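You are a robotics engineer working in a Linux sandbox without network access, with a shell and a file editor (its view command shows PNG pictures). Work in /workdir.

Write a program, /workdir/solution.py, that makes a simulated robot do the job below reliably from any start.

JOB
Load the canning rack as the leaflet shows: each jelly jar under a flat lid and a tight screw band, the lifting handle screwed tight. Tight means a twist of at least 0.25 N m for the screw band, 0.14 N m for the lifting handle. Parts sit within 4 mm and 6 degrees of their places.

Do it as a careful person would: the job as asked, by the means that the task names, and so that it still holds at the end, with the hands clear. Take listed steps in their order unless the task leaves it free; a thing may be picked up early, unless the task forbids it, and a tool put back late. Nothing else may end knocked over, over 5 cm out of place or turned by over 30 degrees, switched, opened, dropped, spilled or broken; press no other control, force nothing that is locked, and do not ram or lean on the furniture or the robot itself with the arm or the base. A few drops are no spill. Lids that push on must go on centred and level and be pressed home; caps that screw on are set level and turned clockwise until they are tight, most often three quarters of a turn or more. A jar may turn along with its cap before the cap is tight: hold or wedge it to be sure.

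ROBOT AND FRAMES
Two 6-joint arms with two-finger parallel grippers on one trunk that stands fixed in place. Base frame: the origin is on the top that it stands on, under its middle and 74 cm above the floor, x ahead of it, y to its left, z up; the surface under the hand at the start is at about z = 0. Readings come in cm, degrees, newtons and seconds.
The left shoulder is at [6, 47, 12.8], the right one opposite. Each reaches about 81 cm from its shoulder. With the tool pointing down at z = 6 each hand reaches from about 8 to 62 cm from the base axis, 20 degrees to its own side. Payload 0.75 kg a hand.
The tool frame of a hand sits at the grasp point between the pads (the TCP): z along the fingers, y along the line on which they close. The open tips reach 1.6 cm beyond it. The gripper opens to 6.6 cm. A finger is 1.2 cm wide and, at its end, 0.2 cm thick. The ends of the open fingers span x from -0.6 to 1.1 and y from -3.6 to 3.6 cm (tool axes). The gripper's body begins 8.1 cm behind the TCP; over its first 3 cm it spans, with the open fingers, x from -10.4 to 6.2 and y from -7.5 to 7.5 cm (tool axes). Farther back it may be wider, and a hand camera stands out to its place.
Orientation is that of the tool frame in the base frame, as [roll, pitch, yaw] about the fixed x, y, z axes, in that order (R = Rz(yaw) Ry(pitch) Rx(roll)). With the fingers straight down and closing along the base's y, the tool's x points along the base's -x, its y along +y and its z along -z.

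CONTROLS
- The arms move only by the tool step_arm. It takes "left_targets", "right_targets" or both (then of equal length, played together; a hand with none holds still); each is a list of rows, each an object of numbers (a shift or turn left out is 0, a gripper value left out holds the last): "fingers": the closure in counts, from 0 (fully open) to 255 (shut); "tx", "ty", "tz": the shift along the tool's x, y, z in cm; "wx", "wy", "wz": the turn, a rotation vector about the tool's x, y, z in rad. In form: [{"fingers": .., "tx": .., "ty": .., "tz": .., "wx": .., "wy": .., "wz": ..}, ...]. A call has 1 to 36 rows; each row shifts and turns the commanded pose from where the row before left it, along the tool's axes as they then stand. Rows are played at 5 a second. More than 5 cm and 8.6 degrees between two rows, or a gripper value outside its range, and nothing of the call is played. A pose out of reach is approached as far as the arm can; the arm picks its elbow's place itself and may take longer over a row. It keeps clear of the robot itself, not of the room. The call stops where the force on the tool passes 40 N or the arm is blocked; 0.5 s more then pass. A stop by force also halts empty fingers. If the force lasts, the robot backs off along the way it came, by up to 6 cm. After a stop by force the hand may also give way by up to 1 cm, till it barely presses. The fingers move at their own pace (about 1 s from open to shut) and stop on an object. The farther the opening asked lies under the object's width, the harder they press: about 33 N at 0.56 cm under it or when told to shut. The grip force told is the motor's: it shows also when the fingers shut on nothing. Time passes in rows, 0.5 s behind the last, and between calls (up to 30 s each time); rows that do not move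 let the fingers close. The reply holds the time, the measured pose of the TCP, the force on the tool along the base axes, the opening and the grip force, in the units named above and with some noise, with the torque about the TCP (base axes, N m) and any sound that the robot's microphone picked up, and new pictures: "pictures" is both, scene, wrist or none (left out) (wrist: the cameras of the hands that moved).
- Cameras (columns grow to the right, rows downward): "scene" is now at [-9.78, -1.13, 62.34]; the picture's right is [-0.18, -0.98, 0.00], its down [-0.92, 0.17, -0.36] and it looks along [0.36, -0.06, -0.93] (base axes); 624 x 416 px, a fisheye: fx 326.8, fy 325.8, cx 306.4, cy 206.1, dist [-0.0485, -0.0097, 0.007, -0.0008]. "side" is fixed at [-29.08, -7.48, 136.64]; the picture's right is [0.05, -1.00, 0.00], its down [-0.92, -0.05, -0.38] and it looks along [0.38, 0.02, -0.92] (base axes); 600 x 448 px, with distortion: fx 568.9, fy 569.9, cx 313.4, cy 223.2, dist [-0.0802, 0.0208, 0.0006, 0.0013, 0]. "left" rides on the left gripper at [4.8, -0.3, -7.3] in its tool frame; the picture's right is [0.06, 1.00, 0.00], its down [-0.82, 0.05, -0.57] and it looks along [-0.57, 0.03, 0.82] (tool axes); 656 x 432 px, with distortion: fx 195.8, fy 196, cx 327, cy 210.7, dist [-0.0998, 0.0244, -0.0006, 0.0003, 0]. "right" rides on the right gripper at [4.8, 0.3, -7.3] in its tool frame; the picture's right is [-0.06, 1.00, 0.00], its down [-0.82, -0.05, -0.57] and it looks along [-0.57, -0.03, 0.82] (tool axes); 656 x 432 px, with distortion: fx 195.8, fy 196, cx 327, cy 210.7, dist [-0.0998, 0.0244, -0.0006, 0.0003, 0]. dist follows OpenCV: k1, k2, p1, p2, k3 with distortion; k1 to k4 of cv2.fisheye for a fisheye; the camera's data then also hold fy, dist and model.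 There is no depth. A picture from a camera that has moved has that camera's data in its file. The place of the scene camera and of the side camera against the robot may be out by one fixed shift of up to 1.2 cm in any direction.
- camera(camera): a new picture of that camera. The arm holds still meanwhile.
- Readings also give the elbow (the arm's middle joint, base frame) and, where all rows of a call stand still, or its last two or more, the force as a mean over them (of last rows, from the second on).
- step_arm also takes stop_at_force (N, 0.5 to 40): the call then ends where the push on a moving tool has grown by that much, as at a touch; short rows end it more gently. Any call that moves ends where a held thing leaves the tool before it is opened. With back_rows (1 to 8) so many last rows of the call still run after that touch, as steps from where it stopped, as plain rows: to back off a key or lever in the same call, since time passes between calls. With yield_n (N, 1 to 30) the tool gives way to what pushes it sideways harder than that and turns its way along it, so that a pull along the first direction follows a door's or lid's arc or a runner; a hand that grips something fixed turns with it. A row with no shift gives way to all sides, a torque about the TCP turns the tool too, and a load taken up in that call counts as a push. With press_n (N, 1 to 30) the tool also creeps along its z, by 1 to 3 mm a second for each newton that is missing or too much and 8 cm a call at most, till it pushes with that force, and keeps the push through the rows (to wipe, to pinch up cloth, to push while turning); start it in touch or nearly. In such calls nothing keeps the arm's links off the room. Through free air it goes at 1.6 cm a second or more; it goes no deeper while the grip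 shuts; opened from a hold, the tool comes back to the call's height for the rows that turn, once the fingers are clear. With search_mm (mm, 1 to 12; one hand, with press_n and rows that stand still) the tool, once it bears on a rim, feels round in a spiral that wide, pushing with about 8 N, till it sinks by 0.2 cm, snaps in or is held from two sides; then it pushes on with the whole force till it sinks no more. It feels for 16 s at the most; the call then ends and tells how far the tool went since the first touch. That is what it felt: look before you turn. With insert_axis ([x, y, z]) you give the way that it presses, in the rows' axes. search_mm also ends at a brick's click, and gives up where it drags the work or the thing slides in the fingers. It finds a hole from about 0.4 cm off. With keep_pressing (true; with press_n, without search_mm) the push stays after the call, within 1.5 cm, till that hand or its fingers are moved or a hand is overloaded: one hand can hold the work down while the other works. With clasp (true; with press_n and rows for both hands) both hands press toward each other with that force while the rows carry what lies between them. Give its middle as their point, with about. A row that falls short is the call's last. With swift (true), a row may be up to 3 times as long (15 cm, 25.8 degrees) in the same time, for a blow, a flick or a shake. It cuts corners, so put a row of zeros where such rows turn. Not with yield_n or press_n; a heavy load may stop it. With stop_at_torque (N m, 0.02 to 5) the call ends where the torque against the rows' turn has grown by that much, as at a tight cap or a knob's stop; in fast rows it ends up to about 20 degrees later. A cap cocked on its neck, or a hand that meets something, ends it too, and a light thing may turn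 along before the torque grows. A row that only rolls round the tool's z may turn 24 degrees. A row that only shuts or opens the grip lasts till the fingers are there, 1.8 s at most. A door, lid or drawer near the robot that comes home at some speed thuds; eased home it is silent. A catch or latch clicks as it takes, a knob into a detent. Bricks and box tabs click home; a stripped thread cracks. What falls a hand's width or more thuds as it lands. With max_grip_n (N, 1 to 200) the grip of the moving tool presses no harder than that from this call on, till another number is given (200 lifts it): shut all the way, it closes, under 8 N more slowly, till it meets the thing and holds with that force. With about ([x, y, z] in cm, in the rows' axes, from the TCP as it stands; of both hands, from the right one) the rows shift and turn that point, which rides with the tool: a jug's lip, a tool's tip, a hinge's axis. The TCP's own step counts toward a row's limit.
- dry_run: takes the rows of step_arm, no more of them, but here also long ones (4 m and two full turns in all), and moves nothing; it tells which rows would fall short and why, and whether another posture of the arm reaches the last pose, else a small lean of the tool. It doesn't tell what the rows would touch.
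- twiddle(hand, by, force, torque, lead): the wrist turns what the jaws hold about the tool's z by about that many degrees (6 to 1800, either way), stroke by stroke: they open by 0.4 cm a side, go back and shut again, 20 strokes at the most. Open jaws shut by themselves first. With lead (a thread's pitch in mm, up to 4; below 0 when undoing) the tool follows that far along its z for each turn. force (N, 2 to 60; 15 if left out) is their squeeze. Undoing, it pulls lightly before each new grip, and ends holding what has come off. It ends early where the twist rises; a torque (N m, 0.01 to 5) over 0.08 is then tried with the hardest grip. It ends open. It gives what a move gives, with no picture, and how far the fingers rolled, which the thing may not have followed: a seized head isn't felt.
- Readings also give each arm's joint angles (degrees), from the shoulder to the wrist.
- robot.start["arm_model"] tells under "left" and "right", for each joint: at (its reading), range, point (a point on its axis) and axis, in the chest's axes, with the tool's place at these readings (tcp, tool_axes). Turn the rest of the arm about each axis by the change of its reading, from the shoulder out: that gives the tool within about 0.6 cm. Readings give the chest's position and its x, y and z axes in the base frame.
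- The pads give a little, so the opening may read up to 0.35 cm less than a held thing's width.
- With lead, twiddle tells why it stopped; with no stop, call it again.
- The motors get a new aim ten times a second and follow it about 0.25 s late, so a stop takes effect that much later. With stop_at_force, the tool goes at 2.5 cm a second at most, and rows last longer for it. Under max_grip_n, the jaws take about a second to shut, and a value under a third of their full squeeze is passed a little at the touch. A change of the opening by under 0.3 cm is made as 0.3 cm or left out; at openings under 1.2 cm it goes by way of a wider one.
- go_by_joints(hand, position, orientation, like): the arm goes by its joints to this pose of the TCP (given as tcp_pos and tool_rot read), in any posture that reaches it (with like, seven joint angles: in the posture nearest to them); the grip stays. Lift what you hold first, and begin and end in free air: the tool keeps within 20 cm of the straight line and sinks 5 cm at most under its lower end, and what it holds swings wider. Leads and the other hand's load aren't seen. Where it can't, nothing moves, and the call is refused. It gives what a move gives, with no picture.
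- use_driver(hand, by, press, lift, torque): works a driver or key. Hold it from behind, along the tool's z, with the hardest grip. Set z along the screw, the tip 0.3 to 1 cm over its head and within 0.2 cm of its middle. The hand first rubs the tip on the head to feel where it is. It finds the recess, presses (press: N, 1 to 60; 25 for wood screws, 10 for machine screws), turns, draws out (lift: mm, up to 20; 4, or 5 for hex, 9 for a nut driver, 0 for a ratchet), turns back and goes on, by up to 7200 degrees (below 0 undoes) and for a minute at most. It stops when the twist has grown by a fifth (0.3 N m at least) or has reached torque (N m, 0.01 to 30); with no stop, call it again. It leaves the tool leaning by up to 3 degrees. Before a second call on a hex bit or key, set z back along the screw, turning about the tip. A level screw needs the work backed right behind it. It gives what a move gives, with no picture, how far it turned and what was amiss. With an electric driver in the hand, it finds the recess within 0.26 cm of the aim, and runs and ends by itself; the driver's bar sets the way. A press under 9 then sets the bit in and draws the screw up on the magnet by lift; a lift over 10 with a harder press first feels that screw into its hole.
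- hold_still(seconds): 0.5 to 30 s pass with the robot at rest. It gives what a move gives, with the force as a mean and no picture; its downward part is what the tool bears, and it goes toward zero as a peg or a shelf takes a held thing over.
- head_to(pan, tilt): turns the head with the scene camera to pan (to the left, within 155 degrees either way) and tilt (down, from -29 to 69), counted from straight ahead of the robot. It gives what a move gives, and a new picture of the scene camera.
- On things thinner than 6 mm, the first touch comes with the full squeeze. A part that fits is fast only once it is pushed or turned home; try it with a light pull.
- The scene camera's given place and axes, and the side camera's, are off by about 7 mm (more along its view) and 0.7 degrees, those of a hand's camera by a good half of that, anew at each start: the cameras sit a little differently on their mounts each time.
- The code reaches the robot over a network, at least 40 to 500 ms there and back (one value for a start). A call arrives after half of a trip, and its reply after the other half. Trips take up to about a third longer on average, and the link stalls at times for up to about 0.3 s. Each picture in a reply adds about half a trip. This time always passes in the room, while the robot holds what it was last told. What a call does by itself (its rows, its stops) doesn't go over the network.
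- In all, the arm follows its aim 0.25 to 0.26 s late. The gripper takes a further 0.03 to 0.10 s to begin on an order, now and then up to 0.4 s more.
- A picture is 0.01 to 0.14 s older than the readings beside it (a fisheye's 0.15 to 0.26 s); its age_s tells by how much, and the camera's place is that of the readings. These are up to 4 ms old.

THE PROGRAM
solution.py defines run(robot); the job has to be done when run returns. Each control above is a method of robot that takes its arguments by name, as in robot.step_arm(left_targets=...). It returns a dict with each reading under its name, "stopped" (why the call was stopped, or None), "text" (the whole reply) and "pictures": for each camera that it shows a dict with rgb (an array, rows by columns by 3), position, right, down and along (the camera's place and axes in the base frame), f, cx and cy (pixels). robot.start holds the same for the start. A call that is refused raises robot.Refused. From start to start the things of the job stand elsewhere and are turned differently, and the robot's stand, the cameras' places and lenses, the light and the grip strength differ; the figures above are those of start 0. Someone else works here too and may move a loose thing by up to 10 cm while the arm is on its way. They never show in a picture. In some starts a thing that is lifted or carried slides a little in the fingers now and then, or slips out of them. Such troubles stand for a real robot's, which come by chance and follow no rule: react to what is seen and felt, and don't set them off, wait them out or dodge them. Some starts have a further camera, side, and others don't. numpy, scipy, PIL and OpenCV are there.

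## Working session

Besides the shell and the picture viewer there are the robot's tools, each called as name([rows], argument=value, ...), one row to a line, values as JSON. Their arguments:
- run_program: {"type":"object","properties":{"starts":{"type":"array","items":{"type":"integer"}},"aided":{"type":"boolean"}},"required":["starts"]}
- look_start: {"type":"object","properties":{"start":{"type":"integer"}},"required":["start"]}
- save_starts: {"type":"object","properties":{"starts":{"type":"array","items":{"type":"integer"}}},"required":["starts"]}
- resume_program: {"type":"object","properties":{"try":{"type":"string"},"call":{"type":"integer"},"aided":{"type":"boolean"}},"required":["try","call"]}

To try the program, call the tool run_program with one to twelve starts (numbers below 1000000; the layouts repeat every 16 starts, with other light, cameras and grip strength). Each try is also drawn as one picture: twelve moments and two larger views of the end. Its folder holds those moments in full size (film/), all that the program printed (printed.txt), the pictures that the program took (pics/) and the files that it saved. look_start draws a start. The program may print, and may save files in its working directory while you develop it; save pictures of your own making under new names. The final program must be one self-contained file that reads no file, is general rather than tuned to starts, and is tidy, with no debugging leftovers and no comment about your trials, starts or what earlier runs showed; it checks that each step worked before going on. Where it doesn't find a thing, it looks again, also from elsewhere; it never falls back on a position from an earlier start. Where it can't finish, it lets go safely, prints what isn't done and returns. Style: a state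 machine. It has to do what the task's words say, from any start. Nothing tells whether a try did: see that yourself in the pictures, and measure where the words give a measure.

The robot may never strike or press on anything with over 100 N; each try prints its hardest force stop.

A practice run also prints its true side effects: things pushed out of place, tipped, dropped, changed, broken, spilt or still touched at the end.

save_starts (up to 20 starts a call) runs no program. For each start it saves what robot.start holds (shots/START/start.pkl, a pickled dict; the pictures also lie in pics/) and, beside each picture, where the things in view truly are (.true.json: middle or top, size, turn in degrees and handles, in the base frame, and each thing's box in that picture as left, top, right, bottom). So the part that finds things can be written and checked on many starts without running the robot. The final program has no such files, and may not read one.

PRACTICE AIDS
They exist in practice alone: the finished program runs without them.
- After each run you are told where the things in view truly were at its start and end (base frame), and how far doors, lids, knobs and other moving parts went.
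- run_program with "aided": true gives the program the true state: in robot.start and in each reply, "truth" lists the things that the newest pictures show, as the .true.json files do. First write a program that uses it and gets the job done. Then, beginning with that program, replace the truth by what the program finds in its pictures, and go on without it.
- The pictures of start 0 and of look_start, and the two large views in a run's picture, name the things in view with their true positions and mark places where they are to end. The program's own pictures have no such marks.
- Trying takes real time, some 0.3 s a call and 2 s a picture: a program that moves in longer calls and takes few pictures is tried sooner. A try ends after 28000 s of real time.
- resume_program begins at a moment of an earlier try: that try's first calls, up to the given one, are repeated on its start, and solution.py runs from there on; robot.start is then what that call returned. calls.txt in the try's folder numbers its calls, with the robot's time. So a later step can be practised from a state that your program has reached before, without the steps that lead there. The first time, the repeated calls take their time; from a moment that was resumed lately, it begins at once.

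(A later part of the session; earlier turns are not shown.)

```bash
cd /workdir; ls; wc -l src/*.py dev/*.py
```

```text
__pycache__
build.sh
core.py
dev
mont.py
old
pics
runs
shots
solution.py
src
start0
tools_overview.py
   255 src/a_geometry.py
   256 src/b_calib.py
   271 src/c_vision.py
   222 src/d_arm.py
   304 src/e_room.py
   595 src/f_job.py
     9 dev/after.py
    12 dev/an1.py
    20 dev/an2.py
    18 dev/an3.py
    17 dev/an4.py
    48 dev/an5.py
    21 dev/an6.py
    52 dev/an7.py
    43 dev/an8.py
    26 dev/an9.py
    26 dev/armx.py
    19 dev/carve.py
     1 dev/cfg.py
    42 dev/common.py
    35 dev/data.py
     4 dev/ed.py
    42 dev/evalf.py
    44 dev/evalm.py
    52 dev/evals.py
   151 dev/fake.py
    28 dev/fric.py
    93 dev/harness.py
    32 dev/kin.py
    26 dev/layouts.py
    11 dev/lidh.py
    11 dev/load.py
    29 dev/log.py
    38 dev/plantest.py
    14 dev/plantest2.py
    23 dev/show.py
    14 dev/stiff.py
    25 dev/t.py
    15 dev/tr.py
    57 dev/twohand.py
    25 dev/views.py
    79 dev/vis0.py
     7 dev/vm.py
    17 dev/vs.py
    58 dev/x0.py
    53 dev/x1.py
    35 dev/x2.py
    44 dev/x3.py
    16 dev/x4.py
  3335 total
```

```bash
cd /workdir; cat src/a_geometry.py src/b_calib.py
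```

```text
"""Loads a canning rack: four jars, four flat lids, four screw bands, then the lifting handle.

Lengths are in cm, angles in radians unless marked with DEG. The holes of the rack serve as a
calibration target, so that each arm learns where its hand truly is; every grasp and every
placement is then aimed with the hand camera.
"""
from collections import Counter, namedtuple
from functools import cached_property, lru_cache
from itertools import islice

import cv2
import numpy as np
from scipy import ndimage
from scipy.optimize import least_squares, linear_sum_assignment
from scipy.spatial import cKDTree
from scipy.spatial.transform import Rotation

DEG = np.pi / 180
UP = np.array([0.0, 0.0, 1.0])
CIRCLE = np.array([[np.cos(a), np.sin(a), 0.0] for a in np.arange(12) * np.pi / 6])

# The arms
UPPER_ARM, UPPER_BEND, FOREARM, HAND = np.hypot(30, 6), np.arctan2(6, 30), 30.0, 19.98
JOINT_LOW = np.array([-165, -95, 41, -160, 15, -170]) * DEG
JOINT_HIGH = np.array([165, 66, 172, 160, 121, 170]) * DEG
JOINT_PLAY = np.array([0.14, 0.90, 0.50, 0.18, 0.32, 0.10]) * DEG
JOINT_SPRING = 260 / DEG  # of shoulder and elbow, in N cm for each radian
FULL_OPENING, TIP, PAD_X, PAD_Z = 6.6, 1.6, 0.27, 1.1

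# The rack
HOLE_PITCH, PLATE_R, PLATE_Z = 1.2, 10.1, 0.7
CUP_OFFSET, CUP_R, CUP_Z = 4.6, 3.24, 2.85
STUD_Z = 3.4

# The parts: their places in the rack, their size, where the TCP stands over their underside and off
# their axis, and the width and force of the grip
Kind = namedtuple("Kind", "name places radius height grip offset width squeeze")
CUPS, STUD = (0, 1, 2, 3), 4
JAR = Kind("jar", CUPS, 2.8, 6.6, 5.3, PAD_X, 5.5, 200)
LID = Kind("lid", CUPS, 2.5, 0.45, 1.65, PAD_X, 4.85, 12)
BAND = Kind("band", CUPS, 2.85, 1.5, 2.0, 0.1, 5.55, 200)
HANDLE = Kind("handle", (STUD,), 1.5, 11.3, 10.6, 0.1, 2.85, 200)
LEAFLET_ORDER = (JAR, LID, BAND, HANDLE)
ROD_GRIP, ROD_WIDTH, ROD_OPENING, KNOB_Z, JELLY_Z = 6.8, 0.9, 3.6, 10.15, 6.3
BOARD_Z, LID_RESTS = 0.7, (0.0, 1.5)  # a lid rests on the table or on a peg of the board

# The edges that the parts show: of cylinders (radius, from, to), and arcs (radius, height, near side 1 or far side -1)
PROFILES = {JAR: ([], [(2.1, 6.6, 1), (2.17, 6.0, -1)]),
            LID: ([], [(2.5, 0.3, 0)]),
            BAND: ([(2.79, 0.0, 1.45)], [(2.0, 1.5, 0)]),
            HANDLE: ([(1.48, 0.2, 0.7), (0.5, 0.7, 9.1), (1.43, 9.15, 10.98)], [])}

# The part of the table that is searched, and how the leaflet leans: how far behind its foot, how high
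TABLE_LOW, TABLE_HIGH = (-9, -68), (66, 68)
LEAFLET_SLOPE = ((1.5, 6), (3.5, 12), (5.5, 18), (7.5, 27))

# Heights of the parts' undersides in the rack: where they first touch, and where they end
TOUCH_Z = {JAR: PLATE_Z, LID: 7.1, BAND: 6.85, HANDLE: 2.5}
SEAT_Z = {JAR: PLATE_Z, LID: 7.1, BAND: 6.25, HANDLE: 2.0}

# Tightening a band: heights of the two grips, half the turning hand's sweep, and the twists to reach (N m)
HOLD_Z, TURN_Z, SWEEP = 4.2, 7.3, 8 * DEG
HOLDER_TWIST, TURNER_TWIST, HANDLE_TWIST = 0.33, 0.5, 0.27
LIGHT_PRESS, FIRM_PRESS = 5.0, 9.0
MAX_SWEEPS, MAX_HANDLE_STEPS = 30, 170
PATIENCE = 60  # states that may pass without progress

# Looks at the rack for calibration: how far short of it and aside, how high, turn and pitch in degrees
CALIBRATION_POSES = ((5, 0, 16, 0, 15), (2, -3, 13, 50, 15), (2, 3, 13, -50, 15), (12, 0, 12, 0, -15),
                     (0, 0, 17, 150, 0), (0, 0, 17, -150, 0), (8, 0, 20, 0, 20))


def rot_y(a):
    c, s = np.cos(a), np.sin(a)
    return np.array([[c, 0, s], [0, 1, 0], [-s, 0, c]])


def rot_z(a):
    c, s = np.cos(a), np.sin(a)
    return np.array([[c, -s, 0], [s, c, 0], [0, 0, 1]])


def from_vector(v):
    return cv2.Rodrigues(np.asarray(v, float))[0]


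def to_vector(R):
    return Rotation.from_matrix(R).as_rotvec()


def unit(v):
    return v / np.linalg.norm(v, axis=-1, keepdims=True)


def wrap(a, period=2 * np.pi):
    return (a + period / 2) % period - period / 2


def at_height(p, z):
    return np.array([p[0], p[1], z], float)


def towards(heading):
    return np.array([np.cos(heading), np.sin(heading), 0.0])


def heading_of(direction):
    return float(np.arctan2(direction[1], direction[0]))


def gap(a, b):
    """Distance between two points as seen from above."""
    return float(np.hypot(a[0] - b[0], a[1] - b[1]))


def lean(axis):
    """Angle between a direction and the vertical."""
    return float(np.arccos(np.clip(axis[2], -1, 1)))


def angle_between(R0, R1):
    return float(np.linalg.norm(to_vector(R0.T @ R1)))


def turn_onto(a, b):
    """The smallest rotation that takes direction a to direction b."""
    normal = np.cross(a, b)
    return from_vector(normal / (np.linalg.norm(normal) + 1e-12) * np.arctan2(np.linalg.norm(normal), a @ b))


def facing(heading, pitch=0.0):
    """Fingers down, the hand camera looking towards heading; a pitch below 0 points them ahead."""
    return rot_z(heading) @ rot_y(pitch) @ np.diag([-1.0, 1.0, -1.0])


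def forward(q, longer=(0.0, 0.0)):
    """Tool pose for joint angles q, measured from the shoulder."""
    waist = rot_z(q[0])
    forearm = waist @ rot_y(q[1] + q[2])
    R = forearm @ rot_z(q[3]) @ rot_y(q[4]) @ rot_z(q[5])
    elbow = (waist @ rot_y(q[1] + UPPER_BEND))[:, 2] * (UPPER_ARM + longer[0])
    return elbow + forearm[:, 2] * (FOREARM + longer[1]) + R[:, 2] * HAND, R


def inverse(p, R, longer=(0.0, 0.0)):
    """Joint angles for a tool pose measured from the shoulder; beyond reach the arm is stretched."""
    upper, fore = UPPER_ARM + longer[0], FOREARM + longer[1]
    wrist = p - R[:, 2] * HAND
    bend = np.arccos(np.clip((wrist @ wrist - upper ** 2 - fore ** 2) / (2 * upper * fore), -1, 1))
    rise = np.arctan2(np.hypot(*wrist[:2]), wrist[2]) - np.arctan2(fore * np.sin(bend), upper + fore * np.cos(bend))
    waist = np.arctan2(wrist[1], wrist[0])
    M = (rot_z(waist) @ rot_y(rise + bend)).T @ R
    return np.array([waist, rise - UPPER_BEND, bend + UPPER_BEND, np.arctan2(M[1, 2], M[0, 2]),
                     np.arccos(np.clip(M[2, 2], -1, 1)), np.arctan2(M[2, 1], -M[2, 0])])


class Thing:
    """A part: the middle of its underside, its axis, and how clearly it was seen."""

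    def __init__(self, kind, p, axis=UP):
        self.kind, self.p, self.axis = kind, np.array(p, float), np.array(axis, float)
        self.score, self.measured = 0.0, False

    @property
    def middle(self):
        return self.p + self.axis * self.kind.height / 2

    @property
    def upright(self):
        return lean(self.axis) < 25 * DEG

    def carried(self, p, R):
        """A thing given in the frame (p, R), as seen from outside."""
        return Thing(self.kind, p + R @ self.p, R @ self.axis)

    def relative(self, p, R):
        return Thing(self.kind, R.T @ (self.p - p), R.T @ self.axis)


class View:
    """A picture with its lens and the pose of its camera."""

    def __init__(self, picture):
        self.rgb = picture["rgb"].astype(np.float32)
        self.K = np.array([[picture["f"], 0, picture["cx"]],
                           [0, picture.get("fy", picture["f"]), picture["cy"]], [0, 0, 1.0]])
        self.fisheye = picture.get("model") == "fisheye"
        self.dist = np.array(picture.get("dist", np.zeros(5)), float)
        self.p = np.array(picture["position"], float)
        u, _, vt = np.linalg.svd(np.array([picture["right"], picture["down"], picture["along"]], float).T)
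        self.R = u @ vt
        self.blind = np.zeros(self.rgb.shape[:2], np.float32)

    @cached_property
    def colours(self):
        return Colours(self.rgb)

    def pixels(self, local):
        z = np.maximum(local[..., 2], 1e-2)
        x, y, k = local[..., 0] / z, local[..., 1] / z, self.dist
        r2 = x * x + y * y
        if self.fisheye:
            r = np.sqrt(r2) + 1e-12
            t = np.arctan(r)
            scale = t * (1 + t ** 2 * (k[0] + t ** 2 * (k[1] + t ** 2 * (k[2] + t ** 2 * k[3])))) / r
            u, v = x * scale, y * scale
        else:
            r2 = np.minimum(r2, 9.0)
            scale = 1 + r2 * (k[0] + r2 * (k[1] + r2 * k[4]))
            u = x * scale + 2 * k[2] * x * y + k[3] * (r2 + 2 * x * x)
            v = y * scale + k[2] * (r2 + 2 * y * y) + 2 * k[3] * x * y
        return np.stack([self.K[0, 0] * u + self.K[0, 2], self.K[1, 1] * v + self.K[1, 2]], -1)

    def project(self, points):
        return self.pixels((np.asarray(points, float) - self.p) @ self.R)

    @staticmethod
    def sample(image, uv, outside=0):
        uv = np.clip(uv, -1e4, 1e4).astype(np.float32)
        grid = uv if uv.ndim == 3 else uv[None]
        values = cv2.remap(image, grid[..., 0], grid[..., 1], cv2.INTER_LINEAR,
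                           borderMode=cv2.BORDER_CONSTANT, borderValue=outside)
        return values if uv.ndim == 3 else values[0]

    def sees(self, uv):
        return self.sample(self.blind, uv, outside=1) < 0.05

    def hide(self, points):
        """Marks what a convex body with these corners covers as blind."""
        points = points[unit(points - self.p) @ self.R[:, 2] > 0.15]
        if len(points) > 2:
            cv2.fillConvexPoly(self.blind, cv2.convexHull(np.clip(self.project(points), -3000, 3000).astype(np.int32)), 1.0)

    def shows(self, thing):
        around = thing.middle + thing.kind.radius * np.array([[1, 0, 0], [-1, 0, 0], [0, 1, 0], [0, -1, 0]])
        return bool(np.all(self.sees(self.project(around))))


class Plan:
    """A view redrawn from above on the level plane through centre."""

    def __init__(self, view, centre, half, step):
        half = np.broadcast_to(half, 2)
        self.view, self.step, self.z = view, step, centre[2]
        self.origin = np.array(centre[:2]) - half
        x, y = np.meshgrid(*(self.origin[k] + np.arange(0, 2 * half[k], step) for k in (0, 1)), indexing="ij")
        self.xy = np.stack([x, y], -1)
        self.uv = view.project(np.dstack([x, y, np.full_like(x, self.z)]))
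        self.seen = view.sees(self.uv)

    def draw(self, image):
        return self.view.sample(image, self.uv)

    def point(self, index):
        return at_height(self.origin + np.asarray(index) * self.step, self.z)


# ---------------------------------------------------------------- calibration

def strongest_edges(view, image, uv, normals, reach, signed=True):
    """Offsets along the normals, and strengths, of the steepest rise of image near each pixel."""
    steps = np.arange(-reach - 1, reach + 1.01, 0.5)
    lines = uv[:, None] + normals[:, None] * steps[:, None]
    beside = 1.3 * normals[:, None, ::-1] * [1, -1]
    profile = sum(view.sample(image, lines + side * beside) for side in (-1, 0, 1)) / 3
    slope = ndimage.gaussian_filter1d(profile, 1.4, axis=1, order=1, mode="nearest") * 2
    if not signed:
        slope = np.linalg.norm(slope.reshape(len(uv), len(steps), -1), axis=2)
    rows = np.arange(len(uv))
    k = np.argmax(slope[:, 2:-2], axis=1) + 2
    before, peak, after = slope[rows, k - 1], slope[rows, k], slope[rows, k + 1]
    offset = steps[k] + 0.25 * (before - after) / np.minimum(before - 2 * peak + after, -1e-6)
    clear = view.sees(lines)
    valid = (peak >= before) & (peak >= after) & clear[rows, k - 2] & clear[rows, k + 2]
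    return np.where(valid, offset, 0.0), np.where(valid, peak, 0.0)


def finger_edges(opening):
    """Points on the outline of the finger tips in the tool frame, and their directions."""
    points, directions = [], []
    for sign in (-1, 1):
        y = sign * (opening / 2 + 0.09)
        near, far = np.array([0.8, y, TIP]), np.array([-0.27, y, TIP + 0.02])
        outer, inner = np.array([0.2, 0.43 * sign, -1]), np.array([-0.31, 0.075 * sign, -1])
        for start, way, span, order in ((near, outer, (0.5, 2.2), -1), (near, far - near, (0.25, 0.75), 1),
                                        (far, inner, (0.5, 2.4), 1)):
            for t in np.linspace(*span, 10):
                points.append(start + way * t)
                directions.append(way * order * sign)
    return np.array(points), np.array(directions)


def finger_solids(opening):
    """Corners of two convex pieces per finger that enclose it, in the tool frame."""
    pieces = (((-0.4, 0.95, 0.0, 0.3, 1.65), (-1.5, 1.7, 0.2, 2.2, -2.5), (-2.2, 1.0, 0.4, 2.5, -5.5)),
              ((-1.5, 1.8, 1.2, 4.5, -2.0), (-2.4, 1.9, 0.4, 5.5, -6.0)))
    return [np.array([[x, sign * (opening / 2 + y), z] for x0, x1, y0, y1, z in piece
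                      for x in (x0, x1) for y in (y0, y1)]) for sign in (-1, 1) for piece in pieces]


def dark_spots(view, centre):
    """Places of the small dark spots on the plane of the rack's plate."""
    step = 0.06
    plan = Plan(view, at_height(centre, PLATE_Z), PLATE_R + 3, step)
    grey = plan.draw(view.rgb.mean(axis=2))
    core = cv2.GaussianBlur(grey, (0, 0), 0.1 / step)
    around = np.array([np.roll(core, np.round(0.45 / step * np.array([np.cos(a), np.sin(a)])).astype(int), (0, 1))
                       for a in np.arange(12) * np.pi / 6])
    depth = around.mean(axis=0) - core
    response = cv2.GaussianBlur(grey, (0, 0), 0.3 / step) - cv2.GaussianBlur(grey, (0, 0), 0.13 / step)
    peaks = ((response == ndimage.maximum_filter(response, 9)) & (around.min(axis=0) - core > 0.55 * depth)
             & (depth > np.maximum(0.14 * core, 5)) & ndimage.binary_erosion(plan.seen, iterations=4))
    i, j = np.nonzero(peaks)
    shift = [0.5 * (a - b) / np.minimum(a - 2 * response[i, j] + b, -1e-6)
             for a, b in ((response[i - 1, j], response[i + 1, j]), (response[i, j - 1], response[i, j + 1]))]
    return plan.origin + np.c_[i + shift[0], j + shift[1]] * step


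def grow_lattice(spots):
    """The spots that form a square lattice, their lattice indices and its turn."""
    tree = cKDTree(spots)
    pairs = tree.query_pairs(HOLE_PITCH * 1.2, output_type="ndarray")
    links = spots[pairs[:, 1]] - spots[pairs[:, 0]]
    links = links[np.linalg.norm(links, axis=1) > HOLE_PITCH * 0.8]
    turn = np.angle(np.exp(4j * np.arctan2(links[:, 1], links[:, 0])).sum()) / 4
    crowd = np.array([len(near) for near in tree.query_ball_point(spots, HOLE_PITCH * 1.7)])
    affine = np.c_[spots, np.ones(len(spots))]
    best, best_index = np.zeros(len(spots), bool), spots
    for seed in np.argsort(-crowd)[:6]:
        grid = (spots - spots[seed]) @ rot_z(turn)[:2, :2] / HOLE_PITCH
        distance = np.linalg.norm(grid, axis=1)
        for radius in (1.7, 2.5, 3.5, 5, 7, 10, 14, 25, 25):
            index = np.round(grid)
            fits = (distance < radius) & (np.linalg.norm(grid - index, axis=1) < 0.25)
            if fits.sum() < 4:
                break
            H = cv2.findHomography(spots[fits], index[fits])[0] if fits.sum() >= 14 and radius > 3 else None
            if H is not None:
                grid = cv2.perspectiveTransform(spots[None], H)[0]
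            else:
                grid = affine @ np.linalg.lstsq(affine[fits], index[fits], rcond=None)[0]
        fits = np.linalg.norm(grid - np.round(grid), axis=1) < 0.12
        if fits.sum() > best.sum():
            best, best_index = fits, np.round(grid)
    return spots[best], best_index[best], turn


def sight_rack(view, centre, turn):
    """Pose of the camera in the rack's frame with its covariance, from the holes; None if unsure."""
    spots = dark_spots(view, centre)
    if len(spots) < 18:
        return None
    spots, index, found = grow_lattice(spots)
    if len(spots) < 18:
        return None
    quarters = np.round((turn - found) / (np.pi / 2))
    found += quarters * np.pi / 2
    index = np.round(index @ rot_z(quarters * np.pi / 2)[:2, :2])
    expected = np.median(index - (spots - centre[:2]) @ rot_z(found)[:2, :2] / HOLE_PITCH, axis=0)
    choices = []
    for shift in np.ndindex(9, 9):
        middle = np.floor(expected) + np.array(shift) - 3.5
        radius = np.linalg.norm(index - middle, axis=1)
        in_cup_wall = np.abs(np.linalg.norm(np.abs(index - middle) * HOLE_PITCH - CUP_OFFSET, axis=1) - CUP_R) < 0.2
        misfits = np.sum((radius > 7.9) | (radius < 1) | in_cup_wall)
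        choices.append((misfits + 0.8 * np.linalg.norm(middle - expected), misfits, tuple(middle)))
    choices.sort()
    if choices[0][1] > 2 or choices[1][0] - choices[0][0] < 0.6:
        return None
    holes = np.c_[(index - choices[0][2]) * HOLE_PITCH, np.full(len(index), PLATE_Z)]
    uv = view.project(np.c_[spots, holes[:, 2]])
    p, R = rot_z(-found) @ (view.p - at_height(centre, 0)), rot_z(-found) @ view.R

    def misses(x):
        return (view.pixels((holes - p - x[:3]) @ from_vector(x[3:]) @ R) - uv).ravel()

    fit = least_squares(misses, np.zeros(6), loss="soft_l1", f_scale=0.3)
    fit = least_squares(misses, fit.x, loss="cauchy", f_scale=0.15)
    if np.median(np.abs(fit.fun)) > 0.3:
        return None
    return p + fit.x[:3], from_vector(fit.x[3:]) @ R, 0.15 ** 2 * np.linalg.inv(fit.jac.T @ fit.jac + 1e-6 * np.eye(6))


class Calibration:
    """How the two arms, their cameras and the rack truly stand, kept up by one Kalman filter."""

    RACK = np.arange(38, 41)

    def __init__(self):
        self.x = np.zeros(41)
        self.P = np.diag(np.r_[ArmModel.SPREAD, ArmModel.SPREAD, 1.0, 1.0, 1.0] ** 2)

    @property
    def rack(self):
        return at_height(self.x[self.RACK], 0)

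    @property
    def rack_turn(self):
        return self.x[self.RACK][2]

    def cup(self, number):
        return self.rack + rot_z(self.rack_turn + number * np.pi / 2) @ [CUP_OFFSET, CUP_OFFSET, PLATE_Z]

    def put_rack(self, centre):
        self.x[self.RACK[:2]] = centre[:2]
        self.P[self.RACK, :] = self.P[:, self.RACK] = 0
        self.loosen_rack(1.5, 30 * DEG)

    def loosen_rack(self, distance, angle):
        self.P[self.RACK, self.RACK] += np.array([distance, distance, angle]) ** 2

    def estimate(self, misses, noise, involved):
        """The state and covariance that explain a measurement, and how surprising it was."""
        x = self.x
        for _ in range(3):
            r = misses(x)
            H = np.zeros((len(r), len(x)))
            H[:, involved] = np.array([misses(x + step) - r for step in np.eye(len(x))[involved] * 1e-5]).T / 1e-5
            innovation, S = H @ (x - self.x) - r, H @ self.P @ H.T + noise
            gain = np.linalg.solve(S, H @ self.P).T
            x = self.x + gain @ innovation
        P = self.P - gain @ S @ gain.T
        return x, (P + P.T) / 2, innovation @ np.linalg.solve(S, innovation)


class ArmModel:
    """One arm's part of the calibration: from joint readings to the true poses of tool and camera."""

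    JOINTS, LONGER, BASE, BASE_TILT = slice(0, 6), slice(6, 8), slice(8, 11), slice(11, 13)
    MOUNT, MOUNT_TURN = slice(13, 16), slice(16, 19)
    SPREAD = np.r_[np.array([1.2, 0.6, 0.6, 2.5, 2.5, 3.5]) * DEG, 0.1, 0.1, 0.4, 0.2, 0.15, 0.2 * DEG, 0.2 * DEG,
                   0.4, 0.4, 0.4, np.full(3, 0.3 * DEG)]

    def __init__(self, calibration, number, shoulder, mount_p, mount_R):
        self.calibration, self.own = calibration, np.arange(19) + 19 * number
        self.shoulder, self.mount_p, self.mount_R = shoulder, mount_p, mount_R

    def state(self, x=None):
        return (self.calibration.x if x is None else x)[self.own]

    def tool(self, q, x=None):
        own = self.state(x)
        p, R = forward(q + own[self.JOINTS], own[self.LONGER])
        tilt = from_vector(np.r_[own[self.BASE_TILT], 0])
        return self.shoulder + own[self.BASE] + tilt @ p, tilt @ R

    def joints(self, p, R):
        own = self.state()
        tilt = from_vector(np.r_[own[self.BASE_TILT], 0])
        return inverse(tilt.T @ (p - self.shoulder - own[self.BASE]), tilt.T @ R, own[self.LONGER]) - own[self.JOINTS]

    def mount(self, x=None):
        own = self.state(x)
        return self.mount_p + own[self.MOUNT], from_vector(own[self.MOUNT_TURN]) @ self.mount_R

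    def camera(self, q, x=None):
        (p, R), (mount_p, mount_R) = self.tool(q, x), self.mount(x)
        return p + R @ mount_p, R @ mount_R

    def add_rack(self, q, sighting):
        """Learns from the camera's pose as seen against the rack; tells whether that made sense."""
        calibration = self.calibration
        seen_p, seen_R, noise = sighting

        def misses(x):
            (p, R), rack = self.camera(q, x), x[calibration.RACK]
            back = rot_z(-rack[2])
            return np.r_[back @ (p - at_height(rack, 0)) - seen_p, to_vector(back @ R @ seen_R.T)]

        noise = noise + np.diag(np.r_[np.full(3, 0.04), np.full(3, 0.08 * DEG)] ** 2)
        involved = np.r_[self.own, calibration.RACK]
        x, P, surprise = calibration.estimate(misses, noise, involved)
        if surprise > 25:
            calibration.loosen_rack(2.0, 10 * DEG)
            x, P, surprise = calibration.estimate(misses, noise, involved)
        if surprise < 60:
            calibration.x, calibration.P = x, P
        return surprise < 60

    def add_fingers(self, views, opening):
        """Finds the camera's mount from the outline of the open fingers; tells whether it was clear."""
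        calibration, view = self.calibration, views[0]
        view.blind[:] = 0
        bright = np.max([v.rgb[..., 1] for v in views], axis=0)
        image = np.minimum(bright, np.percentile(bright, 60))
        points, directions = finger_edges(opening)

        def outline(x, along=0.0):
            p, R = self.mount(x)
            return view.pixels((points + along * directions - p) @ R)

        x = calibration.x.copy()
        normals = unit(outline(x, 0.01) - outline(x)) @ np.array([[0, 1], [-1, 0]])
        smooth = cv2.GaussianBlur(image, (0, 0), 1.5)
        trials = np.stack(np.meshgrid(*[np.arange(-1.2, 1.21, 0.1)] * 3), -1).reshape(-1, 1, 3)
        p, R = self.mount()
        moved = view.pixels((points - p - trials) @ R)
        contrast = view.sample(smooth, moved + 2 * normals) - view.sample(smooth, moved - 2 * normals)
        x[self.own[self.MOUNT]] += trials[np.argmax(contrast.sum(axis=1)), 0]
        for reach in (3, 2):
            uv = outline(x)
            offset, strength = strongest_edges(view, image, uv, normals, reach)
            good, target = strength > 0.3 * np.median(strength), uv + normals * offset[:, None]
            if good.sum() < 40:
                return False
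            x, P, _ = calibration.estimate(lambda x: ((outline(x) - target) * normals).sum(axis=1)[good],
                                           0.4 ** 2 * np.eye(good.sum()), self.own[self.MOUNT.start:])
        if np.median(np.abs(offset[good])) > 0.5:
            return False
        calibration.x, calibration.P = x, P
        return True
```

```bash
cd /workdir; cat src/c_vision.py
```

```text
# ---------------------------------------------------------------- finding the parts

def ramp(value, low, high):
    return np.clip((value - low) / (high - low), 0, 1)


class Colours:
    """How much each pixel of a picture looks like each material, judged against the green of the table."""

    def __init__(self, rgb):
        log = np.log(cv2.GaussianBlur(rgb, (0, 0), 0.7) + 4)
        tones = np.dstack([log[..., 1], log[..., 0] - log[..., 1], log[..., 2] - log[..., 1]])
        green = (tones[..., 1:].max(axis=2) < -0.03) & (tones[..., 1:].sum(axis=2) < -0.26) & (rgb[..., 1] > 50)
        light, red, blue = np.moveaxis(tones - np.median(tones[green] if green.any() else tones[0], axis=0), 2, 0)
        self.log = np.log(rgb + 25)
        grey = self.log.mean(axis=2, keepdims=True)
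        self.sharp = 2 * (self.log - grey) + grey - cv2.GaussianBlur(grey, (0, 0), 1.8)[..., None]
        self.purple = ramp(np.minimum(red, blue), 0.35, 0.55)
        self.gold = ramp(-blue - 0.9 * np.maximum(red, 0), 0.0, 0.12) * ramp(red, 0.04, 0.14) * ramp(light, -1.9, -1.5)
        self.wood = ramp(red, 0.25, 0.35) * ramp(-blue, 0.05, 0.15) * (1 - self.gold)
        self.black = ramp(-light, 0.8, 1.4) * (1 - self.purple)
        self.metal = ramp(blue + 0.5 * red, 0.07, 0.14) * ramp(-red, -0.35, -0.25) * (1 - self.black)
        self.paper = self.metal * ramp(light, 0.0, 0.15)
        self.table = 1 - np.max([self.purple, self.gold, self.wood, self.black, self.metal], axis=0)


def ring_mean(plan, image, inner, outer):
    """The mean of an image over a ring round each point of a plan; what is unseen counts a little against it."""
    reach = int(outer / plan.step)
    radius = np.hypot(*np.mgrid[-reach:reach + 1, -reach:reach + 1]) * plan.step
    ring = ((radius >= inner) & (radius <= outer)).astype(np.float32)
    seen = plan.seen.astype(np.float32)
    total, weight = (cv2.filter2D(layer, -1, ring / ring.sum(), borderType=cv2.BORDER_CONSTANT)
                     for layer in (plan.draw(image) * seen, seen))
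    return total / np.maximum(weight, 0.65)


def summits(plan, score, least):
    """The places of a plan where score is highest for some way round, the best first."""
    score = cv2.GaussianBlur(score, (0, 0), 1.0)
    found = []
    tops = np.argwhere((score == ndimage.maximum_filter(score, 9)) & (score > least))
    for index in sorted(tops, key=lambda index: -score[tuple(index)]):
        if all(gap(plan.point(index), other) > 4 for other, _ in found):
            found.append((plan.point(index), float(score[tuple(index)])))
    return found


def find_rack(view):
    """The middle of the rack in a view of the whole table, or None."""
    plan, colours = Plan(view, np.array([32, 0, PLATE_Z]), np.array([36, 50]), 0.4), view.colours
    inside = ring_mean(plan, 1 - colours.table - colours.wood, 0, PLATE_R)
    around = ring_mean(plan, colours.table, PLATE_R + 0.6, PLATE_R + 2.2)
    found = summits(plan, inside * around * np.all(np.abs(plan.xy - [32, 0]) < [20, 33], axis=2), 0.3)
    return at_height(found[0][0], 0) if found else None


def find_scenery(view, rack):
    """Upright cylinders (x, y, radius, top) over the lid board and the leaning leaflet."""
    plan = Plan(view, np.array([35, 0, 0.0]), np.array([45, 66]), 0.5)
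    wood = ndimage.binary_opening(ring_mean(plan, view.colours.wood, 0, 1.0) > 0.4, iterations=2)
    columns = [(*point, 1.5, BOARD_Z) for point in plan.xy[::3, ::3][wood[::3, ::3]]]
    white = (plan.draw(view.colours.paper) > 0.5) & (np.linalg.norm(plan.xy - rack[:2], axis=2) > PLATE_R + 0.5)
    paper = cv2.morphologyEx(white.astype(np.uint8), cv2.MORPH_CLOSE, np.ones((5, 5), np.uint8))
    paper = ndimage.binary_fill_holes(np.pad(paper, ((0, 1), (0, 0)), constant_values=1))[:-1]
    paper = cv2.morphologyEx(paper.astype(np.uint8), cv2.MORPH_OPEN, np.ones((15, 15), np.uint8))
    foot = np.array([plan.xy[line.argmax(), k] for k, line in enumerate(paper.T) if line.any()]).reshape(-1, 2)
    foot = foot[(foot[:, 0] > 25) & (foot[:, 0] < 64) & (np.abs(foot[:, 1]) < 55)]
    if len(foot) > 30:
        slope = np.median((foot[20:, 0] - foot[:-20, 0]) / (foot[20:, 1] - foot[:-20, 1]))
        offset = np.median(foot[:, 0] - slope * foot[:, 1])
        margin = np.abs(plan.xy[..., 0] - slope * plan.xy[..., 1] - offset - 1.5) < 1.5
        runs, _ = ndimage.label(ndimage.binary_closing((white & margin).any(axis=0), iterations=2))
        along = plan.xy[0, runs == np.argmax(np.bincount(runs, runs > 0)), 1]
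        for y in np.linspace(along[0], along[-1], len(along) // 4 + 2):
            columns += [(offset + slope * y + back, y - slope * back, 1.8, top) for back, top in LEAFLET_SLOPE]
    return columns


def handle_score(view, knob, axes):
    """For each axis, how well a rod and a flange stand out from the table behind a knob."""
    along = np.r_[-3.0, -2.2, 0.3, 0.6, np.arange(1.2, 8.3, 0.5)][:, None]
    width = np.where(along < 1, 1.1, 0.35)
    points = knob + axes[:, None] * (along - KNOB_Z)
    aside = unit(np.cross(axes, knob - view.p))[:, None]
    log = view.colours.log
    left, right = (view.sample(log, view.project(points + side * aside * (width + 1.1))) for side in (-1, 1))
    middle = np.array([view.sample(log, view.project(points + side * aside * width)) for side in np.linspace(-1, 1, 5)])
    contrast = np.minimum(*(np.linalg.norm(middle - beside, axis=3) for beside in (left, right))).max(axis=0)
    uv, colours = view.project(points), view.colours
    other = view.sample(colours.purple + colours.gold + colours.wood + colours.black, uv)
    fits = ramp(contrast - 0.3 * np.linalg.norm(left - right, axis=2), 0.06, 0.25) * (1 - np.minimum(other, 1)) * view.sees(uv)
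    return fits[:, 2:].mean(axis=1) - 0.25 * fits[:, :2].mean(axis=1)


def find_handle(view, centre, half):
    """Likely poses of the handle, lying or standing, each with a score."""
    found = []
    for z, axes in ((HANDLE.radius, np.array([towards(a) for a in np.arange(0, 360, 2) * DEG])),
                    (KNOB_Z, unit(np.array([[x, y, 1] for x in (-0.03, 0, 0.03) for y in (-0.03, 0, 0.03)])))):
        plan = Plan(view, at_height(centre, z), half, 0.25)
        dark = ring_mean(plan, view.colours.black, 0, 1.35) - ring_mean(plan, view.colours.black, 2.0, 2.8)
        for knob, darkness in summits(plan, dark, 0.3)[:12]:
            scores = handle_score(view, knob, axes)
            axis = UP if z == KNOB_Z else axes[np.argmax(scores)]
            found.append((Thing(HANDLE, knob - KNOB_Z * axis, axis), float(scores.max() * np.sqrt(darkness))))
    return [(thing, score) for thing, score in found if score > 0.25]


def find_things(view, centre, half):
    """What might be parts on the table round centre, roughly placed."""
    colours, found = view.colours, find_handle(view, centre, half)
    for kind, image, heights, top, inner, outer, least in ((JAR, colours.purple, [0], JELLY_Z, 0, 2.1, 0.1),
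                                                           (BAND, colours.gold, [0], 1.2, 2.05, 2.8, 0.3),
                                                           (LID, colours.metal, LID_RESTS, 0.3, 0, 2.35, 0.2)):
        for z in heights:
            plan = Plan(view, at_height(centre, z + top), half, 0.25)
            beside = colours.metal + colours.black + colours.purple if kind is LID else image
            score = ring_mean(plan, image, inner, outer) - ring_mean(plan, beside, outer + 0.5, outer + 1.3)
            if kind is BAND:
                score -= 0.5 * ring_mean(plan, image, 0, 1.0)
            if kind is LID:
                wood = ring_mean(plan, colours.wood, 2.6, 4.5)
                score += (wood if z else 0.1 - wood) * 0.3 - 0.15 - ring_mean(plan, colours.purple, 0, 4)
            found += [(Thing(kind, at_height(point, z)), value) for point, value in summits(plan, score, least)]
    for thing, score in found:
        thing.score = score
    return [thing for thing, _ in found if np.all(thing.middle[:2] > TABLE_LOW) and np.all(thing.middle[:2] < TABLE_HIGH)]


def distinct(things):
    """The clearest of parts that are found in the same place."""
    kept = []
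    for thing in sorted(things, key=lambda thing: -thing.score):
        if all(gap(thing.middle, other.middle) > 3.5 for other in kept):
            kept.append(thing)
    return kept


# ---------------------------------------------------------------- measuring a part

def contour(thing, eye):
    """Points on the edges that a part shows to an eye, and the directions of those edges."""
    frame = turn_onto(UP, thing.axis)
    eye = frame.T @ (eye - thing.p)
    solids, arcs = PROFILES[thing.kind]
    distance, facing_eye = np.hypot(*eye[:2]), heading_of(eye)
    points, directions = [], []

    def circle(radius, z, side=0):
        angles = np.arange(0, 2 * np.pi, 0.28 / radius)
        angles = angles[side * (distance * np.cos(angles - facing_eye) - radius) >= 0]
        points.extend(radius * towards(a) + z * UP for a in angles)
        directions.extend(towards(a + np.pi / 2) for a in angles)

    for radius, low, high in solids:
        circle(radius, low, 1 if eye[2] > low else -1)
        circle(radius, high, -1 if eye[2] > high else 1)
        for side in (-1, 1) if distance > radius else ():
            edge = radius * towards(facing_eye + side * np.arccos(radius / distance))
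            heights = np.arange(low + 0.2, high, min(0.3 * np.linalg.norm(eye - [0, 0, high]) / distance, 2))
            points.extend(edge + z * UP for z in heights)
            directions.extend(UP for _ in heights)
    for arc in arcs:
        circle(*arc)
    points, directions = np.array(points), np.array(directions)
    if len(solids) > 1:
        rays = points[:, None] + unit(eye - points)[:, None] * np.geomspace(0.1, 12, 30)[:, None]
        off_axis, z = np.hypot(rays[..., 0], rays[..., 1]), rays[..., 2]
        shown = ~np.any([(off_axis < radius - 0.02) & (z > low) & (z < high) for radius, low, high in solids], axis=(0, 2))
        points, directions = points[shown], directions[shown]
    return thing.p + points @ frame.T, directions @ frame.T


def fit_outline(view, thing, freedoms):
    """Moves a part till its edges lie on those of the picture; None if too few of them do.

    Each freedom is a shift, a turn about the part's middle, and the amounts of it to try first.
    """
    shifts, turns = (np.array([freedom[k] for freedom in freedoms], float) for k in (0, 1))
    image = view.colours.sharp
    smooth = cv2.GaussianBlur(image, (0, 0), 0.8)
    slopes = [cv2.Sobel(smooth, -1, *order, scale=1 / 8) * (view.blind < 0.5)[..., None] for order in ((1, 0), (0, 1))]

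    def moved(points, x):
        return points + x @ shifts + (points - thing.middle) @ (from_vector(x @ turns) - np.eye(3)).T

    def posed(x):
        return Thing(thing.kind, moved(thing.p, x), from_vector(x @ turns) @ thing.axis)

    def edges():
        points, directions = contour(thing, view.p)
        uv = view.project(points)
        return points, uv, unit(view.project(points + 0.01 * directions) - uv) @ np.array([[0, 1], [-1, 0]])

    def support(uv, normals):
        dx, dy = (view.sample(slope, uv) for slope in slopes)
        across, along = dx * normals[:, :1] + dy * normals[:, 1:], dx * normals[:, 1:] - dy * normals[:, :1]
        return np.tanh(np.maximum(np.linalg.norm(across, axis=2) - 1.5 * np.linalg.norm(along, axis=2), 0) / 0.025)

    points, uv, normals = edges()
    trials = np.stack(np.meshgrid(*(freedom[2] for freedom in freedoms)), -1).reshape(-1, 1, len(freedoms))
    uv = view.project(points + trials @ shifts + np.cross(trials @ turns, points - thing.middle))
    thing = posed(trials[np.argmax(support(uv, normals).sum(axis=1)), 0])
    for reach in (3, 2, 1.5):
        points, uv, normals = edges()
        offset, strength = strongest_edges(view, image, uv, normals, reach, signed=False)
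        weight, target = np.tanh(strength / 0.025), uv + normals * offset[:, None]
        fit = least_squares(lambda x: np.r_[weight * ((view.project(moved(points, x)) - target) * normals).sum(axis=1), x],
                            np.zeros(len(freedoms)), loss="cauchy", f_scale=0.6)
        thing = posed(fit.x)
    points, uv, normals = edges()
    near = support(uv + normals * np.array([-1.0, 0.0, 1.0])[:, None, None], normals).max(axis=0)
    thing.score, thing.measured = near.sum() / max(view.sees(uv).sum(), 0.6 * len(uv)), True
    return thing if thing.score > 0.6 and has_colour(view, thing) else None


def has_colour(view, thing):
    """Whether the top of a lid or a band has the colour of its kind; the other parts are told by their shape."""
    colours = view.colours
    if thing.kind not in (LID, BAND):
        return True
    image, radii, least = ((colours.gold, (2.2, 2.6), 0.4) if thing.kind is BAND else
                           (1 - colours.purple - colours.gold - colours.wood, (0.7, 1.5, 2.2), 0.88))
    disc = np.concatenate([radius * CIRCLE for radius in radii]) + (thing.kind.height - 0.2) * UP
    uv = view.project(thing.p + disc @ turn_onto(UP, thing.axis).T)
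    return view.sample(image, uv)[view.sees(uv)].sum() > least * max(view.sees(uv).sum(), 6)


def measure(view, thing, free_height=False, spread=1.0):
    """A part on the table or in the rack, placed exactly by its edges; None if it isn't there."""
    none, steps = np.zeros(3), np.arange(-spread, spread + 0.01, 0.1)
    freedoms = [([1, 0, 0], none, steps), ([0, 1, 0], none, steps)]
    if not thing.upright:
        aside = np.cross(UP, thing.axis)
        freedoms = [(thing.axis, none, steps[::2]), (aside, none, steps), (none, UP / 5, np.arange(-0.6, 0.61, 0.12))]
    if free_height:
        ray = view.p - thing.p - thing.axis * thing.kind.height
        freedoms.append((ray / ray[2], none, [-0.6, -0.3, 0, 0.3, 0.6]))
    return fit_outline(view, thing, freedoms)


def locate(view, thing):
    """Measures a loose part; a lid is taken to rest at the height that suits its size and the wood round it."""
    def merit(lid):
        wood = view.sample(view.colours.wood, view.project(lid.p + (LID.radius + 0.5) * CIRCLE))
        return lid.score + 0.15 * ((wood.mean() > 0.12) == (lid.p[2] > 0))

    if thing.kind is not LID:
        return measure(view, thing, spread=2.0)
    ray = thing.p - view.p
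    lids = (measure(view, Thing(LID, thing.p + ray * (z - thing.p[2]) / ray[2]), spread=2.0) for z in LID_RESTS)
    return max(filter(None, lids), key=merit, default=None)


def measure_held(view, load, p, R):
    """A part in the fingers of a hand at pose (p, R), in the tool frame; as it was unless it clearly slid."""
    none, steps = np.zeros(3), np.arange(-0.8, 0.81, 0.1)
    freedoms = [(R[:, 0], none, steps), (R[:, 1] / 5, none, [0])]
    if load.kind is not LID:
        freedoms += [(R[:, 2], none, steps[::2]), (none, R[:, 1] / 5, steps[::2]), (none, R[:, 0] / 50, [0])]
    found = fit_outline(view, load.carried(p, R), freedoms)
    if found is None:
        return load
    found = found.relative(p, R)
    tilted = load.kind is HANDLE or load.kind is JAR and found.axis @ load.axis < np.cos(3 * DEG)
    axis = unit(found.axis * [1, 0, 1]) if tilted else load.axis
    shift = found.p + found.axis * load.kind.height - load.p - axis * load.kind.height
    return Thing(load.kind, load.p + shift * [1, 0, 1] * ((np.abs(shift) > 0.17) | tilted), axis)
```

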